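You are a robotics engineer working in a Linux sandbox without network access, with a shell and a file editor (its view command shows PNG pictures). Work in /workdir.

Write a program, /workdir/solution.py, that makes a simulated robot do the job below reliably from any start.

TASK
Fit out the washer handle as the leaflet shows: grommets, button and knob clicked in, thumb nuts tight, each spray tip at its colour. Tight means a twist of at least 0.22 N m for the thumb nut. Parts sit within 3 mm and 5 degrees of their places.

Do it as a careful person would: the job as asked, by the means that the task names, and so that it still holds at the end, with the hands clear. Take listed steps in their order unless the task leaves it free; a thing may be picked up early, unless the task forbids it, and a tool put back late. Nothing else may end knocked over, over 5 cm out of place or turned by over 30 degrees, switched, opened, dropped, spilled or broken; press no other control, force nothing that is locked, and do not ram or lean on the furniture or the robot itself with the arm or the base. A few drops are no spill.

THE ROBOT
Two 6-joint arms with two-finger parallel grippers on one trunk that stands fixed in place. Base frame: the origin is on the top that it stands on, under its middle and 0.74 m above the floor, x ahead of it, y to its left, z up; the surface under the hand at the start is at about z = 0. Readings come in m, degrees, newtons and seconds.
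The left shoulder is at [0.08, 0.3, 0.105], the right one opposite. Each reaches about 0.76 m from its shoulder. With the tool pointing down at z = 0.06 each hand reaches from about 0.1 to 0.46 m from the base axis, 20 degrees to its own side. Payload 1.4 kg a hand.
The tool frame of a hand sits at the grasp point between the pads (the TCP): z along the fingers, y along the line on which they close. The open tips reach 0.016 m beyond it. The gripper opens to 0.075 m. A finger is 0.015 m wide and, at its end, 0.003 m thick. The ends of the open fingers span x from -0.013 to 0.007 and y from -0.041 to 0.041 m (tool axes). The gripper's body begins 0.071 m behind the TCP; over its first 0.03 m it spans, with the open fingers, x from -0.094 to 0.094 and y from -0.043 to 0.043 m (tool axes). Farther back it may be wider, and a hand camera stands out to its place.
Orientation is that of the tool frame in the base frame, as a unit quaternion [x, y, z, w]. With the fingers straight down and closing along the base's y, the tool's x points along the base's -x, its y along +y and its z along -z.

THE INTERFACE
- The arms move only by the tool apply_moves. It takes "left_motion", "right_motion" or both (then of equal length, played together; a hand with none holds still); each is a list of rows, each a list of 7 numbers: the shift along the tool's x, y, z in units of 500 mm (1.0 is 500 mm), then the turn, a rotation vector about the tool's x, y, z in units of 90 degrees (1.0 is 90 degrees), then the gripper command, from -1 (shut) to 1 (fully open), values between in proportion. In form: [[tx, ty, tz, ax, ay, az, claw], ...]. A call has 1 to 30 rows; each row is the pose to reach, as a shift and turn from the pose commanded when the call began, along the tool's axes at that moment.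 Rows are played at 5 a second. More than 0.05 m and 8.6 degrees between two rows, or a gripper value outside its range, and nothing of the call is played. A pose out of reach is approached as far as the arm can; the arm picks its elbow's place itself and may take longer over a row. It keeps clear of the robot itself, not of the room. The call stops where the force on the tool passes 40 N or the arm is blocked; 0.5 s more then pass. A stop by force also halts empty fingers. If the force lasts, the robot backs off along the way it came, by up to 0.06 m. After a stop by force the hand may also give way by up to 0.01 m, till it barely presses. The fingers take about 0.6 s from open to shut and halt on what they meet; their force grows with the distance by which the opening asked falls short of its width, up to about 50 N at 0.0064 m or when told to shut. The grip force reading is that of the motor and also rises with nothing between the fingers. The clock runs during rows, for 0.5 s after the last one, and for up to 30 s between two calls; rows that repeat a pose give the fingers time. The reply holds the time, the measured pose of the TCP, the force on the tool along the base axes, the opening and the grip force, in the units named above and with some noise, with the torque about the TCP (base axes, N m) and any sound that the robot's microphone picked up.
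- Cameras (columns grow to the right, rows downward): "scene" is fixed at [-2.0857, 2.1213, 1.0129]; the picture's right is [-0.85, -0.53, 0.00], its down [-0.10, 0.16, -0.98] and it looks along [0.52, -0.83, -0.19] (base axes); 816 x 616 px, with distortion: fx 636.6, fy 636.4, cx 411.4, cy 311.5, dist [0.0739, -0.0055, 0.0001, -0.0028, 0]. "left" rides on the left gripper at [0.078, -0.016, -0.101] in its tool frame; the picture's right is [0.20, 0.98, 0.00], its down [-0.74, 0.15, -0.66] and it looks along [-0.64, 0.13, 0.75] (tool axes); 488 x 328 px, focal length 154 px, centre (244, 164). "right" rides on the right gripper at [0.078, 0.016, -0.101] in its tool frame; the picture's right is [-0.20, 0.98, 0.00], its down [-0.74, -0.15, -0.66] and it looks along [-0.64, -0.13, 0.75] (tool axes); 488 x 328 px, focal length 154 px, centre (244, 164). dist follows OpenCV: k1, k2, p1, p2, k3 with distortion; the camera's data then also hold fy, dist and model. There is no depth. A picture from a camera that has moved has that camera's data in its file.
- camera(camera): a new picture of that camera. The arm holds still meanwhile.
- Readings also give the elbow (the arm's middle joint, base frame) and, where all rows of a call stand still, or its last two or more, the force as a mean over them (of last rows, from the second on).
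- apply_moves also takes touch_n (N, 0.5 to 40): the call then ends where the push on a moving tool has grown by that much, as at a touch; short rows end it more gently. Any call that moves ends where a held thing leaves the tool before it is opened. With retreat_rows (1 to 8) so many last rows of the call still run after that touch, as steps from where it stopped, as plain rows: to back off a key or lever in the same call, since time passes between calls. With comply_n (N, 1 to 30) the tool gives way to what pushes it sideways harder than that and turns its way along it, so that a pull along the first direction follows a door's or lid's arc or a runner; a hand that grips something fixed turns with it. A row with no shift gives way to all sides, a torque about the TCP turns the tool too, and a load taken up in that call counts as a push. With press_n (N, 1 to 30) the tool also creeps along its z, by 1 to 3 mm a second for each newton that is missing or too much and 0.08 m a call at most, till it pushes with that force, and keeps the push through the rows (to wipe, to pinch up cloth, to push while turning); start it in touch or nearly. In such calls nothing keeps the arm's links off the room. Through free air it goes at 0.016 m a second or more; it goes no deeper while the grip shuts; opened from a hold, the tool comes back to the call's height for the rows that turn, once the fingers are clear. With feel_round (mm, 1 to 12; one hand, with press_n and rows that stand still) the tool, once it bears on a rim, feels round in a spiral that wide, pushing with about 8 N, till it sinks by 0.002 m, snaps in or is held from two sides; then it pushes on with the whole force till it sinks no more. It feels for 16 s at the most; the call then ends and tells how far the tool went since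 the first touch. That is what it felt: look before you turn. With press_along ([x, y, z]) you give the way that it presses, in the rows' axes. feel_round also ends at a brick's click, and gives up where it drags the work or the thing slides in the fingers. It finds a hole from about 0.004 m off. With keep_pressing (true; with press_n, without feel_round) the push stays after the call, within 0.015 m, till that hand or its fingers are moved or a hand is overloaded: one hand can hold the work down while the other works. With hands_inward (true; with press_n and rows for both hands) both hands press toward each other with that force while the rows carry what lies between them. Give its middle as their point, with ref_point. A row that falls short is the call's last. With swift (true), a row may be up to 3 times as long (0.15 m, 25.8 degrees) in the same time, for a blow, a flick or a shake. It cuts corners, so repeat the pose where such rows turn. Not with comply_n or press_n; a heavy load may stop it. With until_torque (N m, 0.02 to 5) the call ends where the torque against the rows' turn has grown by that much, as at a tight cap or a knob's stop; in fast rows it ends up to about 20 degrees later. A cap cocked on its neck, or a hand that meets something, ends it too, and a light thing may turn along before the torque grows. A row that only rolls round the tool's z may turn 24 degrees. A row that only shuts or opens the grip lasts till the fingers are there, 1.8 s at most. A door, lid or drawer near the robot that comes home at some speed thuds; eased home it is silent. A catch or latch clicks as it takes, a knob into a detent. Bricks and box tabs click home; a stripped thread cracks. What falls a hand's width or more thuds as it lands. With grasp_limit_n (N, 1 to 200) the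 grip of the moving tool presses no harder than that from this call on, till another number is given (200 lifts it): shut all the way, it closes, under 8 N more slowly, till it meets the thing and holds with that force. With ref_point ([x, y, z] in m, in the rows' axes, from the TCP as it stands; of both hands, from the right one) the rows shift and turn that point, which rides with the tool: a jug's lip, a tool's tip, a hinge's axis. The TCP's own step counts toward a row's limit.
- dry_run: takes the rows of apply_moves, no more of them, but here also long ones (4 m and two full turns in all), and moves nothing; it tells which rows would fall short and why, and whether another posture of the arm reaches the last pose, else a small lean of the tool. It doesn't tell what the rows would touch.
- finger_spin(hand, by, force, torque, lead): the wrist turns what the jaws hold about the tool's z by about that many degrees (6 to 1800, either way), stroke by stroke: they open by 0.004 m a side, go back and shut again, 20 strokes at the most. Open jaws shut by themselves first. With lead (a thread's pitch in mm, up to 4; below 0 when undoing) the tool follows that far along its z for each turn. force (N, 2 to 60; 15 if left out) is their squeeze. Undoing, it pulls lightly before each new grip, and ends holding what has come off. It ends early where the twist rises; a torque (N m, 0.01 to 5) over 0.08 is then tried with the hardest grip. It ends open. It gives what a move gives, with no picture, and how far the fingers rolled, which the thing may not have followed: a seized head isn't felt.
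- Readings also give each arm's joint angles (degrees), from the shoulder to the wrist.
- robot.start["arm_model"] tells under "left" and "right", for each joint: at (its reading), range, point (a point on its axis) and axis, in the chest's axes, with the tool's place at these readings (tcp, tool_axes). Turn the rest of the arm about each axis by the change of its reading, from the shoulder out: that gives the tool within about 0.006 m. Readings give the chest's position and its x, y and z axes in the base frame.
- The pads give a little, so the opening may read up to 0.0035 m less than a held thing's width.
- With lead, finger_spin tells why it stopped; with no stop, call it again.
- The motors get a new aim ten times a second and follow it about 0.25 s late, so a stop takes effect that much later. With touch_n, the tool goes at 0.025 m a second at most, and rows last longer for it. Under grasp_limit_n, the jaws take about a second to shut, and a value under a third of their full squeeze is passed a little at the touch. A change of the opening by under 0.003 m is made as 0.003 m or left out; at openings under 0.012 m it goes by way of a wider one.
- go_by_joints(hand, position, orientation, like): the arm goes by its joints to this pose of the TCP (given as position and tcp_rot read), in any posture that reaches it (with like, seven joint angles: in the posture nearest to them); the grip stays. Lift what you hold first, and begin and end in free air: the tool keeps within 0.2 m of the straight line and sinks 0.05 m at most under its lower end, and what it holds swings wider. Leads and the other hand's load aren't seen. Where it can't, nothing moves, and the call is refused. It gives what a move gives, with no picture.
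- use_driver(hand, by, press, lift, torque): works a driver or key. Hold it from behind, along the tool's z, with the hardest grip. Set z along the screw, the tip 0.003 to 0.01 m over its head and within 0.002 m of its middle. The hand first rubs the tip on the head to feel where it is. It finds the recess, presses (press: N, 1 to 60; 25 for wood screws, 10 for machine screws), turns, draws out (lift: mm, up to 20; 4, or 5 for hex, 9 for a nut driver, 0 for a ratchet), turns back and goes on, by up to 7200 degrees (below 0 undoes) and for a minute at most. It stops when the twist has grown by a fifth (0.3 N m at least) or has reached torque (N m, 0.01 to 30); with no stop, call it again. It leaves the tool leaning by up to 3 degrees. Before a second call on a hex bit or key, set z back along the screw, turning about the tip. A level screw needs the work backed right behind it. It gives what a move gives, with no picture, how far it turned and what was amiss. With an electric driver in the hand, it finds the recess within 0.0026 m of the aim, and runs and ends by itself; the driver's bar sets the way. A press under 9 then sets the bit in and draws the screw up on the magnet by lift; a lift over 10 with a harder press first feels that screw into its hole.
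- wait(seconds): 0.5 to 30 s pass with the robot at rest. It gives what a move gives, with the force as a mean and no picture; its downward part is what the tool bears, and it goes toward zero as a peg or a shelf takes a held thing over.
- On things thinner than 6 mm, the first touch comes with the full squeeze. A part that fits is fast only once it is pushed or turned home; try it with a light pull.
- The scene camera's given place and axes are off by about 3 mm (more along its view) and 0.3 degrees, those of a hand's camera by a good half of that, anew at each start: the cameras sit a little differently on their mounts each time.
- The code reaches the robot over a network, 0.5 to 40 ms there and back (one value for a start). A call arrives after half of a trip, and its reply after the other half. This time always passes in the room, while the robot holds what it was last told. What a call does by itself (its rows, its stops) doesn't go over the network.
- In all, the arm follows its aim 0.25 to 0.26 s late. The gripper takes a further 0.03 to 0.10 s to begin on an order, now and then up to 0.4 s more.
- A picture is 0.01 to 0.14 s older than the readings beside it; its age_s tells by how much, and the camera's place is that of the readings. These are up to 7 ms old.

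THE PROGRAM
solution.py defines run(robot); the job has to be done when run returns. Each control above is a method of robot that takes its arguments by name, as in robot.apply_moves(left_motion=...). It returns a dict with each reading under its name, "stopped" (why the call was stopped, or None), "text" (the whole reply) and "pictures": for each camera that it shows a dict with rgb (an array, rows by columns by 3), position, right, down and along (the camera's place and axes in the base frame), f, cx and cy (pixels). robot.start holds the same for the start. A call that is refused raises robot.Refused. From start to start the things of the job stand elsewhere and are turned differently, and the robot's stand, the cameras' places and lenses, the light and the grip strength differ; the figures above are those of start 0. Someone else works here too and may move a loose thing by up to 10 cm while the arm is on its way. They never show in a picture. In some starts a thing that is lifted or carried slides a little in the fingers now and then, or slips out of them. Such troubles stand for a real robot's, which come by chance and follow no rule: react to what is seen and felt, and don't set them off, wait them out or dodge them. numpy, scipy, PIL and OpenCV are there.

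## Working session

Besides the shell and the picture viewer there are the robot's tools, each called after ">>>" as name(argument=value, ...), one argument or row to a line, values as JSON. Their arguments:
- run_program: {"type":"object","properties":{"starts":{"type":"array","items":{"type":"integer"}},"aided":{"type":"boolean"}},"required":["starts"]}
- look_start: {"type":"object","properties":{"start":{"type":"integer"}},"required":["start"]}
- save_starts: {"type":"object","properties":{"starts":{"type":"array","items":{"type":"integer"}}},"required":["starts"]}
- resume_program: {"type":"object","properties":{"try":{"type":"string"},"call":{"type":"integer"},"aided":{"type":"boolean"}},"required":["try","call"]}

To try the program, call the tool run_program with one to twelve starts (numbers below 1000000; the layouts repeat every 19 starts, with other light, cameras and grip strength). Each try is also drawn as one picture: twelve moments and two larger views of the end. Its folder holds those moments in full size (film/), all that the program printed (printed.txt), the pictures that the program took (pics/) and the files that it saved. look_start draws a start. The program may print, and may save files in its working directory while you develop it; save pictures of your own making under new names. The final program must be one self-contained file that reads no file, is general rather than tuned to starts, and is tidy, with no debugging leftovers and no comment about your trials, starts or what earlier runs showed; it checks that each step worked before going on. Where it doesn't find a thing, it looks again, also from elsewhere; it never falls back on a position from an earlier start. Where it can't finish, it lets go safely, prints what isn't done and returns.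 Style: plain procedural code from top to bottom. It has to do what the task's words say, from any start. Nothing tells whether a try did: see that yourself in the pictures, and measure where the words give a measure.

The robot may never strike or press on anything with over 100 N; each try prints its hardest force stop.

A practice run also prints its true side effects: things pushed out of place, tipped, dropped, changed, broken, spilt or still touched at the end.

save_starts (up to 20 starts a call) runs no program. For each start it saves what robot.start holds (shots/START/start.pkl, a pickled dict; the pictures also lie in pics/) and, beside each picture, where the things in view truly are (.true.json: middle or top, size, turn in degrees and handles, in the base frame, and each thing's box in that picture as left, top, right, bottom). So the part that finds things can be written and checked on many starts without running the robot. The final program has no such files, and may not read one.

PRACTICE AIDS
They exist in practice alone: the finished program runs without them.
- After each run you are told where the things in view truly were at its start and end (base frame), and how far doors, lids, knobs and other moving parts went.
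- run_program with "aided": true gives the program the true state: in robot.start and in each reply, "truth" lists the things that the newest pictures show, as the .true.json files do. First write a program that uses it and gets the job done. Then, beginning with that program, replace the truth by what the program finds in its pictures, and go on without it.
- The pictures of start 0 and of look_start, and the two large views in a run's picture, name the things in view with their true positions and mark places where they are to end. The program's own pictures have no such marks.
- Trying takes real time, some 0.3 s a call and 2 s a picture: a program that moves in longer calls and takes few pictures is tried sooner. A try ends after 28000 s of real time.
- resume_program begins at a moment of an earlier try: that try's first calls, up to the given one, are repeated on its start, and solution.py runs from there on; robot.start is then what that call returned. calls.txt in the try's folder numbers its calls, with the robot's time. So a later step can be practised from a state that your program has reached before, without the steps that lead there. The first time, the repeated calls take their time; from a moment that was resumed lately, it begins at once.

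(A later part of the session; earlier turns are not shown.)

```bash
cd /workdir; ls; wc -l src/*; grep -n "NO PLAN" -B3 -A3 runs/033_start97/notes.txt | head -120
```

```text
__pycache__
build.sh
dev
exp.sh
final.py
final_028.py
frozen
mont.py
pics
runs
shots
show_truth.py
solution.py
src
start0
   445 src/p1_core.py
   336 src/p2_scene.py
   357 src/p3_start.py
   124 src/p4_parts.py
   314 src/p5_find.py
   200 src/p6_plan.py
   526 src/p7_work.py
   153 src/p8_run.py
  2455 total
63-#952 v189 == blue spray tip True 1486
64-#961 v190 pick tip cleaner right 2.4 lean0 0.81 [0.6 0.6 -0.0] e [-0.8 -0.4 0.3] w0.0
65-#967 v192 examine tip cleaner 0.48 [204.7 -248.4 17.9] t128
66:#977 v196 NO PLAN tip cleaner stock 4 missing []
67:#977 v196 NO PLAN tip cleaner == tip cleaner False 1533
68:#986 v200 NO PLAN tip cleaner stock 4 missing []
69:#986 v200 NO PLAN tip cleaner == tip cleaner False 1551
70-#997 v205 stop button seen3 0.58 [0.0 0.1 0.6] t1 soap knob seen3 0.88 [0.0 0.0 0.2] t0 hose hook seen3 0.78 [-0.6 0.1 0.0] t1 gun holder seen3 0.76 [-0.2 0.4 -0.2] t0 thumb nut seen3 0.62 [0.0 -0.1 1.0] t1 thumb nut seen3 0.91 [-0.0 -0.0 1.0] t0 red spray tip seen3 0.60 [0.1 0.0 0.7] t1 yellow spray tip seen3 0.67 [-0.3 0.0 0.3] t1 green spray tip seen3 0.77 [-0.0 0.1 0.1] t0 white spray tip seen3 0.85 [0.0 0.0 0.3] t0 blue spray tip seen3 0.79 [-0.2 0.1 -0.1] t1
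71:#1006 v209 NO PLAN tip cleaner stock 4 missing []
72:#1006 v209 NO PLAN tip cleaner == tip cleaner False 1587
73-#1017 v213 stop button seen3 0.59 [0.0 0.1 0.5] t1 soap knob seen3 0.90 [-0.0 0.0 0.3] t0 hose hook seen3 0.81 [-0.3 0.8 -0.5] t1 gun holder seen2 0.76 [-0.3 0.3 -0.3] t0 thumb nut seen3 0.56 [-0.1 -0.1 0.9] t1 thumb nut seen2 0.91 [-0.0 0.1 0.8] t1 red spray tip seen3 0.66 [0.1 0.0 0.8] t1 yellow spray tip seen3 0.75 [-0.4 -0.0 0.4] t1 green spray tip seen3 0.75 [-0.0 -0.2 -0.1] t0 white spray tip seen3 0.90 [0.0 0.0 0.2] t0 blue spray tip seen3 0.78 [0.2 0.1 0.2] t1
74:#1027 v217 NO PLAN tip cleaner stock 4 missing []
75:#1027 v217 NO PLAN tip cleaner == tip cleaner False 1628
76-#1036 v221 stop button seen3 0.46 [0.4 0.3 0.6] t2 soap knob seen3 0.84 [0.0 0.1 0.2] t1 hose hook seen3 0.73 [-0.4 1.0 -0.6] t1 gun holder seen3 0.59 [-0.3 -0.2 -0.4] t1 thumb nut seen3 0.58 [-0.2 -0.1 1.1] t2 thumb nut seen3 0.85 [-0.2 0.1 0.6] t1 red spray tip seen3 0.66 [-0.2 -0.1 -0.0] t1 yellow spray tip seen3 0.82 [-0.6 0.1 0.4] t2 green spray tip seen3 0.66 [0.1 0.1 0.1] t1 white spray tip seen3 0.75 [-0.3 0.0 0.1] t1 blue spray tip seen3 0.53 [-0.1 0.0 0.0] t1
```

```bash
cd /workdir; cat src/p6_plan.py; cat src/p8_run.py
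```

```text
# ---------------------------------------------------------------- ways to hold a part

# Where each kind may be gripped, in mm: the point, the line of closing, the width, the depth on the pads and a cost.
X, Y = (1, 0, 0), (0, 1, 0)
PLATE_HOLDS = [((x, 0, 4.5), Y, 32, 3, 1.0) for x in (-10, 15)]
HOLDS = {GROMMET.name: [((0, 0, 11.5), Y, 27, 3.5, 0), ((0, 0, 13), Y, 27, 1.6, 1.5)],
         NUT.name: [((0, 0, 11.5), Y, 29.6, 5.5, 0), ((0, 0, 14.5), Y, 29.6, 2, 1.2)],
         BUTTON.name: [((0, 0, 14), Y, 27, 3.5, 0), ((0, 0, 15.5), Y, 27, 2.5, 1.2)],
         KNOB.name: [((0, 0, 9), Y, 30, 6, 0), ((0, 0, 14.5), Y, 30, 2, 1.2)],
         CLEANER.name: [((0, 0, 29), Y, 15, 7, 0)],
         **{tip.name: [((0, 0, 24.5), Y, 20.6, 6, 0), ((0, 0, 8), Y, 11, 3.5, 1)] for tip in TIPS},
         HOOK.name: [((59, 0, 40), Y, 31.6, 12, 0), ((69, 8, 51.5), X, 30, 5, 1), ((69, -8, 51.5), X, 30, 5, 1)]
         + PLATE_HOLDS,
         HOLDER.name: [((58, 0, 36), Y, 42.6, 12, 0), ((58, 17.4, 42), X, 10, 3.5, 1), ((58, -17.4, 42), X, 10, 3.5, 1)]
         + PLATE_HOLDS}
SPARE_WIDTH = 0.011
SLIM = TIPS + [CLEANER]


def grips_of(kind):
    """All poses in the tool frame in which a part can sit between the pads, with their widths and costs."""
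    if not hasattr(kind, "grips"):
        grips = []
        for point, closing, width, depth, cost in HOLDS[kind.name]:
            depths = [(depth, 0.0)] + [(2.5, 0.6)] * (3.5 < depth < 10)
            for sign, angle, (depth, extra) in itertools.product((1, -1)[:1 + (kind.turns == 1)], range(0, 360, 8), depths):
                y = sign * np.array(closing, float)
                z = turn(y * angle * DEG) @ -UP
                axes = np.c_[cross(y, z), y, z]
                tool = frame(np.array(point) / 1000 - axes @ [0.001, 0, FINGER_END - depth / 1000], axes)
                hand = hand_balls(1, width / 1000 + 0.002)
                if gap_of(apply(tool, hand[:, :3]), hand[:, 3], kind.solids) > -0.0004:
                    grips.append((inverse(tool), width / 1000, cost + extra))
        kind.grips, kind.widths, kind.grip_costs = map(np.array, zip(*grips))
    return kind.grips


def spun(pose, count):
    """A pose turned round the part's own axis in so many even steps."""
    return np.array([pose @ frame([0, 0, 0], rot_z(2 * np.pi * k / count)) for k in range(count)])


def tool_costs(arm, tools, widths, solids, strict):
    """How awkward each tool pose is to work in; infinite where it is out of reach or lacks room."""
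    costs = np.full(len(tools), np.inf)
    lean, slant = np.arccos(np.clip(-tools[:, 2, 2], -1, 1)), np.abs(tools[:, 2, 1])
    ok = np.flatnonzero((lean < 65 * DEG) & (slant < 0.45))
    q = rough_joints(arm, tools[ok])
    spare = np.minimum(joint_room(q), joint_room(rough_joints(arm, shifted_up(tools[ok], 0.035))) + 2 * DEG)
    able = spare > (5 if strict else 0.5) * DEG
    ok, q, spare = ok[able], q[able], spare[able]
    costs[ok] = ((lean[ok] / (32 * DEG)) ** 2 + (slant[ok] / 0.25) ** 2 + 4 * DEG / spare + (q[:, 4] / (45 * DEG)) ** 2
                 + (q[:, 5] / (130 * DEG)) ** 2 + ramp(q[:, 2], -25 * DEG, -65 * DEG) ** 2 * 3)
    for failed in arm.failures:
        alike = (norm(tools[ok, :3, 3] - failed[:3, 3]) < 0.025) & (np.sum(tools[ok, :3, :3] * failed[:3, :3], (1, 2)) > 2.88)
        costs[ok] += 2 * alike
    for width in np.unique(widths[ok]):
        some = ok[widths[ok] == width]
        gaps = room(arm, tools[some], width + SPARE_WIDTH, solids, limit=0.012, tips=0.004)
        costs[some] += np.where(gaps > (0.002 if strict else -0.002), (0.004 / np.maximum(gaps, 0.0015)) ** 2, np.inf)
    return costs


def shifted_up(poses, rise):
    return poses + rise * np.outer([0, 0, 1, 0], [0, 0, 0, 1])


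def reach_table(arm, part, poses, strict=True):
    """The tool poses and costs for each pose of a part (rows) and each grip on it (columns), or the grip it is held in."""
    if arm.held is part:
        grips, widths = arm.grip[None], np.array([round(arm.width, 3)])
    else:
        grips, widths = grips_of(part.kind), part.kind.widths
    tools = poses[:, None] @ np.linalg.inv(grips)[None]
    costs = tool_costs(arm, tools.reshape(-1, 4, 4), np.tile(widths, len(poses)), surroundings(arm, part), strict)
    return tools, costs.reshape(tools.shape[:2])


def pick_poses(kind, pose):
    """A part's pose in all the turns round its axis that look the same."""
    return spun(pose, kind.turns) if kind.turns else spun(frame(pose[:3, 3], levelled(pose[:3, :3])), 24)


def levelled(axes):
    """Axes turned round their own z until their y is level."""
    return axes @ rot_z(np.arctan2(axes[2, 1], axes[2, 0]) if abs(axes[2, 2]) < 0.995 else 0)


def seat_poses(part):
    return spun(part.seat, 1 if part.kind.turns == 1 else 36)


def seat_costs(arm, part, strict=True):
    """The costs of fitting a part in each turn of its seat, where a leaning tool counts double."""
    tools, costs = reach_table(arm, part, shifted_up(seat_poses(part), 0.002), strict)
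    return costs + (np.arccos(np.clip(-tools[..., 2, 2], -1, 1)) / (32 * DEG)) ** 2


def stations(part):
    """Free flat places to set a part down at: one handy for each arm and one for both."""
    spots = np.array([(x, y, 0.0) for x in np.arange(-0.2, 0.15, 0.012) for y in np.arange(-0.42, 0.43, 0.012)])
    rim = circle(0, 0, 0, part.kind.radius + 0.012, 0.008)[:, :3]
    floors = floor_under(spots[:, None] + rim)
    spots[:, 2] = floor_under(spots)
    spots = spots[(floors == spots[:, 2:]).all(1) & (spots[:, 2] < BOARD_Z + 0.001)]
    solids = [solid for solid in surroundings(job.left, part) if solid not in (BENCH, BOARD, BOARD_RIM)]
    gaps = gap_of((spots + 0.02 * UP)[:, None], np.zeros(1), solids, 0.12) - part.kind.radius
    far = [np.abs(norm(spots - apply(base_frame(arm.model), [0.06, 0.3 * arm.side, 0])) - 0.35) for arm in job.arms]
    crowding = np.where(gaps > 0.022, np.maximum(0.07 - gaps, 0) * 3, np.inf) + 0.03 * (spots[:, 2] < BOARD_Z)
    return [spots[k] for k in {np.argmin(way + crowding) for way in (*far, np.maximum(*far))}]


def landing(kind, tilt):
    """The tilt, in whole degrees, in which a turned part comes to rest if it is let go at another."""
    angles = np.arange(181) * DEG
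    heights = -((kind.skin - kind.centre) @ [np.sin(angles), 0 * angles, np.cos(angles)]).min(0)
    tilt = int(np.clip(tilt, 0, 180))
    for _ in range(60):
        first = max(tilt - 4, 0)
        tilt = first + int(heights[first:tilt + 5].argmin())
    return tilt


def releases(kind, pose):
    """The ways up in which a part may be let go, each with the way up in which it then comes to rest."""
    if kind.turns == 1:
        return [(up, up) for up in kind.rests if up[2] == 1 or abs(up[2]) < 0.55 and tilt_of(pose) > 100 * DEG]
    pairs = {(tilt, landing(kind, tilt)) for tilt in range(0, 181, 12)
             if abs(landing(kind, tilt + 9) - landing(kind, tilt - 9)) < 25}
    pairs |= {(rest, rest) for _, rest in pairs}
    return [[rot_y(tilt * DEG) @ UP for tilt in pair] for pair in sorted(pairs) if pair[1] > 0 or kind not in SLIM]


def standing_at(kind, spot, axes):
    pose = frame(spot, axes) @ frame(-kind.middle)
    return shifted(pose, (spot[2] - apply(pose, kind.skin)[:, 2].min()) * UP)


def stopovers(part, origin):
    """Poses in which a part may be let go on its way. Those that end in the same rest have the same state."""
    kind, options = part.kind, []
    for (n, spot), (up, rest), yaw in itertools.product(enumerate(stations(part)), releases(kind, origin), range(0, 360, 30)):
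        pose, end = [standing_at(kind, spot, rot_z(yaw * DEG) @ aligning(way, UP)) for way in (up, rest)]
        options.append(Record(pose=pose, rest=end, depth=0.0, cost=(norm(up - rest) / 0.55) ** 2,
                              state=(n, *rest.round(2), yaw * (kind.turns == 1 or abs(rest[2]) < 0.99))))
    for n, hole in enumerate(rack_holes() if kind in SLIM else []):
        depth = kind.solids[-2 if kind in TIPS else 1].low[2]
        pose = frame([*hole, RACK_Z - depth])
        if gap_of(apply(pose, kind.middle)[None], np.zeros(1), others_of(part)) > 0.02:
            options += [Record(pose=T, rest=T, depth=depth, cost=0.0, state=("rack", n)) for T in spun(pose, 12)]
    return options


def turns_at(kind, pose):
    """The turns of a part round its axis that a grip planned for a stopover can have."""
    return spun(pose, 1 if kind.turns == 1 else 2)


def plan_move(part, strict=True):
    """The cheapest way to bring a part to its seat. Gives the first leg: arm, grip, tool pose and where to."""
    kind = part.kind
    picks = [reach_table(arm, part, pick_poses(kind, part.pose), strict) for arm in job.arms]
    starts = np.array([costs.min(0) + kind.grip_costs + 0.2 * arm.parked for arm, (_, costs) in zip(job.arms, picks)])
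    seats = np.array([seat_costs(arm, part, strict).min(0) for arm in job.arms])
    totals, chosen = starts + seats, []
    options = stopovers(part, part.pose) if totals.min() > 5.5 and np.isfinite(starts.min()) else []
    if options:
        poses = np.array([turns_at(kind, option.pose) for option in options])
        tables = np.array([reach_table(arm, part, poses.reshape(-1, 4, 4))[1].reshape(*poses.shape[:2], -1).min(1)
                           for arm in job.arms])
        costs, names = np.array([option.cost for option in options]), [option.state for option in options]
        states, ends = np.array([names.index(name) for name in names]), seats
        for _ in range(3):
            onward = np.full(len(options), np.inf)
            np.minimum.at(onward, states, np.where(costs < 1e-6, (tables + kind.grip_costs + ends[:, None]).min((0, 2)), np.inf))
            legs = tables + (onward[states] + costs + 3)[:, None]
            ends = np.minimum(seats, legs.min(1))
        legs = legs + starts[:, None]
        if legs.min() < totals.min():
            best = np.unravel_index(legs.argmin(), legs.shape)[1]
            totals, chosen = legs[:, best], [option for option in options if option.state == options[best].state]
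    if not np.isfinite(totals.min()):
        return plan_move(part, False) if strict else None
    side, grip = np.unravel_index(totals.argmin(), totals.shape)
    tools, costs = picks[side]
    return Record(arm=job.arms[side], tool=tools[costs[:, grip].argmin(), grip], grip=kind.grips[grip],
                  width=kind.widths[grip], stopovers=chosen, cost=totals.min() + 10 * (not strict))


def make_parts():
    """The parts in the order of the leaflet's steps, each with its seat."""
    steps = [[(GROMMET, hole, -0.007) for hole in TIP_HOLES],
             [(BUTTON, BUTTON_HOLE, -0.01), (KNOB, SPINDLE, 0.001)],
             [(HOOK, (STUD_X, STUD_Y), 0.0), (HOLDER, (STUD_X, -STUD_Y), 0.0)],
             [(NUT, (STUD_X, STUD_Y), 0.0078), (NUT, (STUD_X, -STUD_Y), 0.0078)],
             [(tip, hole, -0.008) for tip, hole in zip(TIPS, TIP_HOLES)],
             [(CLEANER, CLEANER_HOLE, -0.0177)]]
    return [Record(kind=kind, step=step, seat=frame([*place, PANEL_Z + height]), pose=None, last=None, origin=None,
                   sure=0, pushes=0, regrips=0, turned=0.0, clicked=False, fitted=False, failures=0)
            for step, seats in enumerate(steps) for kind, place, height in seats]
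# ---------------------------------------------------------------- the job, step by step


def glance(part, slant=0.0):
    """A picture of a part that has just been worked on, if the hand's camera sees it at a slant from where it is."""
    views = views_of(middle_of(part), part.kind.radius, [look(arm) for arm in job.arms if not arm.parked])
    return [view for view in views if norm(unit(view.pose[:3, 3] - middle_of(part))[:2]) > slant]


def fasten(part):
    """Check a part that has been put in its seat, and push or turn it home if it needs that."""
    kind = part.kind
    if not part.clicked:
        if kind is NUT or kind in CLICKING and part.pushes == 0:
            rise = check_seat(part, glance(part), 0.009 if kind is NUT else 0.004)
        else:
            rise = check_seat(part, [] if kind in CLICKING else glance(part, 0.22))
        if rise is None:
            examine(part)
        elif kind is NUT:
            part.fitted = tighten(part)
        elif (part.pushes >= 3 and rise < 0.0006) if kind in CLICKING else rise < 0.0022:
            part.fitted = True
        elif kind.turns != 1:
            push_home(part)
    if part.fitted or part.clicked:
        part.pose, part.fitted = part.seat, True


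def loose_like(part):
    """The loose parts that would do for this part's seat, the plainest first. One that blocks the seat is the only choice."""
    alike = [other for other in job.parts if other.kind is part.kind and not other.fitted and other.pose is not None
             and (other is part or not in_seat(other))]
    blocking = [other for other in alike if norm((middle_of(other) - part.seat[:3, 3])[:2]) < 0.025]
    return sorted(blocking or alike, key=lambda other: (tilt_of(other.pose) > 3 * DEG) + norm(middle_of(other) - part.seat[:3, 3]))


def exchange(part, other):
    for name in ("pose", "last", "sure"):
        vars(part)[name], vars(other)[name] = vars(other)[name], vars(part)[name]


def choose_move(part):
    """Of like parts, take the one that is easiest to bring to this seat. Gives the plan for it."""
    best = None
    for other in loose_like(part):
        exchange(part, other)
        move = plan_move(part)
        exchange(part, other)
        if move and (best is None or move.cost < best[0].cost):
            best = move, other
        if best and best[0].cost < 4:
            break
    if best:
        exchange(part, best[1])
    return best and best[0]


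def find_again(part):
    """Search for parts that went missing: near where they were, and for this one farther and farther round."""
    for lost in job.parts:
        if lost.pose is None and lost.last is not None:
            place, lost.last = lost.last, None
            search_near(place)
    for regions in (BESIDE_HANDLE, ROUND_HANDLE, OUTSKIRTS, BESIDE_HANDLE + ROUND_HANDLE):
        if not loose_like(part):
            take_stock(regions)
    return bool(loose_like(part))


def carry(part, move):
    """Pick a part up and take it to its seat or to the next stopover."""
    arm = move.arm
    if pick_up(part, move):
        part.pushes, part.turned, part.clicked = 0, 0.0, False
        if not (set_down(arm, move.stopovers) if move.stopovers else insert(arm)):
            put_aside(arm)


def out_of_time():
    return job.reply["clock"] > 6000


def bring_home(part):
    """Fit one part, whatever has become of it."""
    stuck, searched = 0, False
    for _ in range(22):
        note(end=True)
        if job.shaken:
            realign()
        if part.fitted or out_of_time() or not find_again(part):
            return
        exchange(part, loose_like(part)[0])
        seated = in_seat(part)
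        if seated and stuck < (1 if part.kind.turns == 1 else 4):
            fasten(part)
            stuck += 1
            continue
        if not ready_for(part) or seated and part.kind is NUT:
            return
        move = choose_move(part)
        note(*["NO PLAN", part.kind.name] * (move is None))
        if not part.sure:
            examine(part)
        elif move:
            stuck = 0
            carry(part, move)
        elif not searched:
            search_near(middle_of(part))
            searched = True
        else:
            return


def inspect():
    """Look the handle over once more and strike off the parts that are no longer in their places."""
    views = survey(spots_in((-0.08, 0.09), (-0.17, 0.18)), 1.6)
    for part in job.parts:
        if part.fitted and part.kind is not GROMMET:
            note(part.kind.name)
            rise = check_seat(part, views_of(middle_of(part), part.kind.radius, views))
            part.fitted = rise is not None and rise < 0.0025
            if rise is None:
                lose(part)
    note(end=True)


def ready_for(part):
    """Whether what lies under a part is in place."""
    return stack_of(part)[0] is part or stack_of(part)[0].fitted


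def run(robot):
    views = begin(robot)
    if not views:
        print("Nothing is done: the handle was not found.")
        return
    take_stock(BESIDE_HANDLE, views)
    views.clear()
    for patience in (2, 3, 4):
        while due := [part for part in job.parts if not part.fitted and part.failures < patience and ready_for(part)]:
            part = min(due, key=lambda part: (part.step, part.failures))
            bring_home(part)
            part.failures += not part.fitted and ready_for(part)
            note("==", part.kind.name, part.fitted, round(job.reply["clock"]), end=True)
        inspect()
        if all(part.fitted for part in job.parts):
            break
    for arm in job.arms:
        put_aside(arm)
        park(arm)
    missing = [part.kind.name for part in job.parts if not part.fitted]
    print("Not done: " + ", ".join(missing) + "." if missing else "All parts are fitted.")
```

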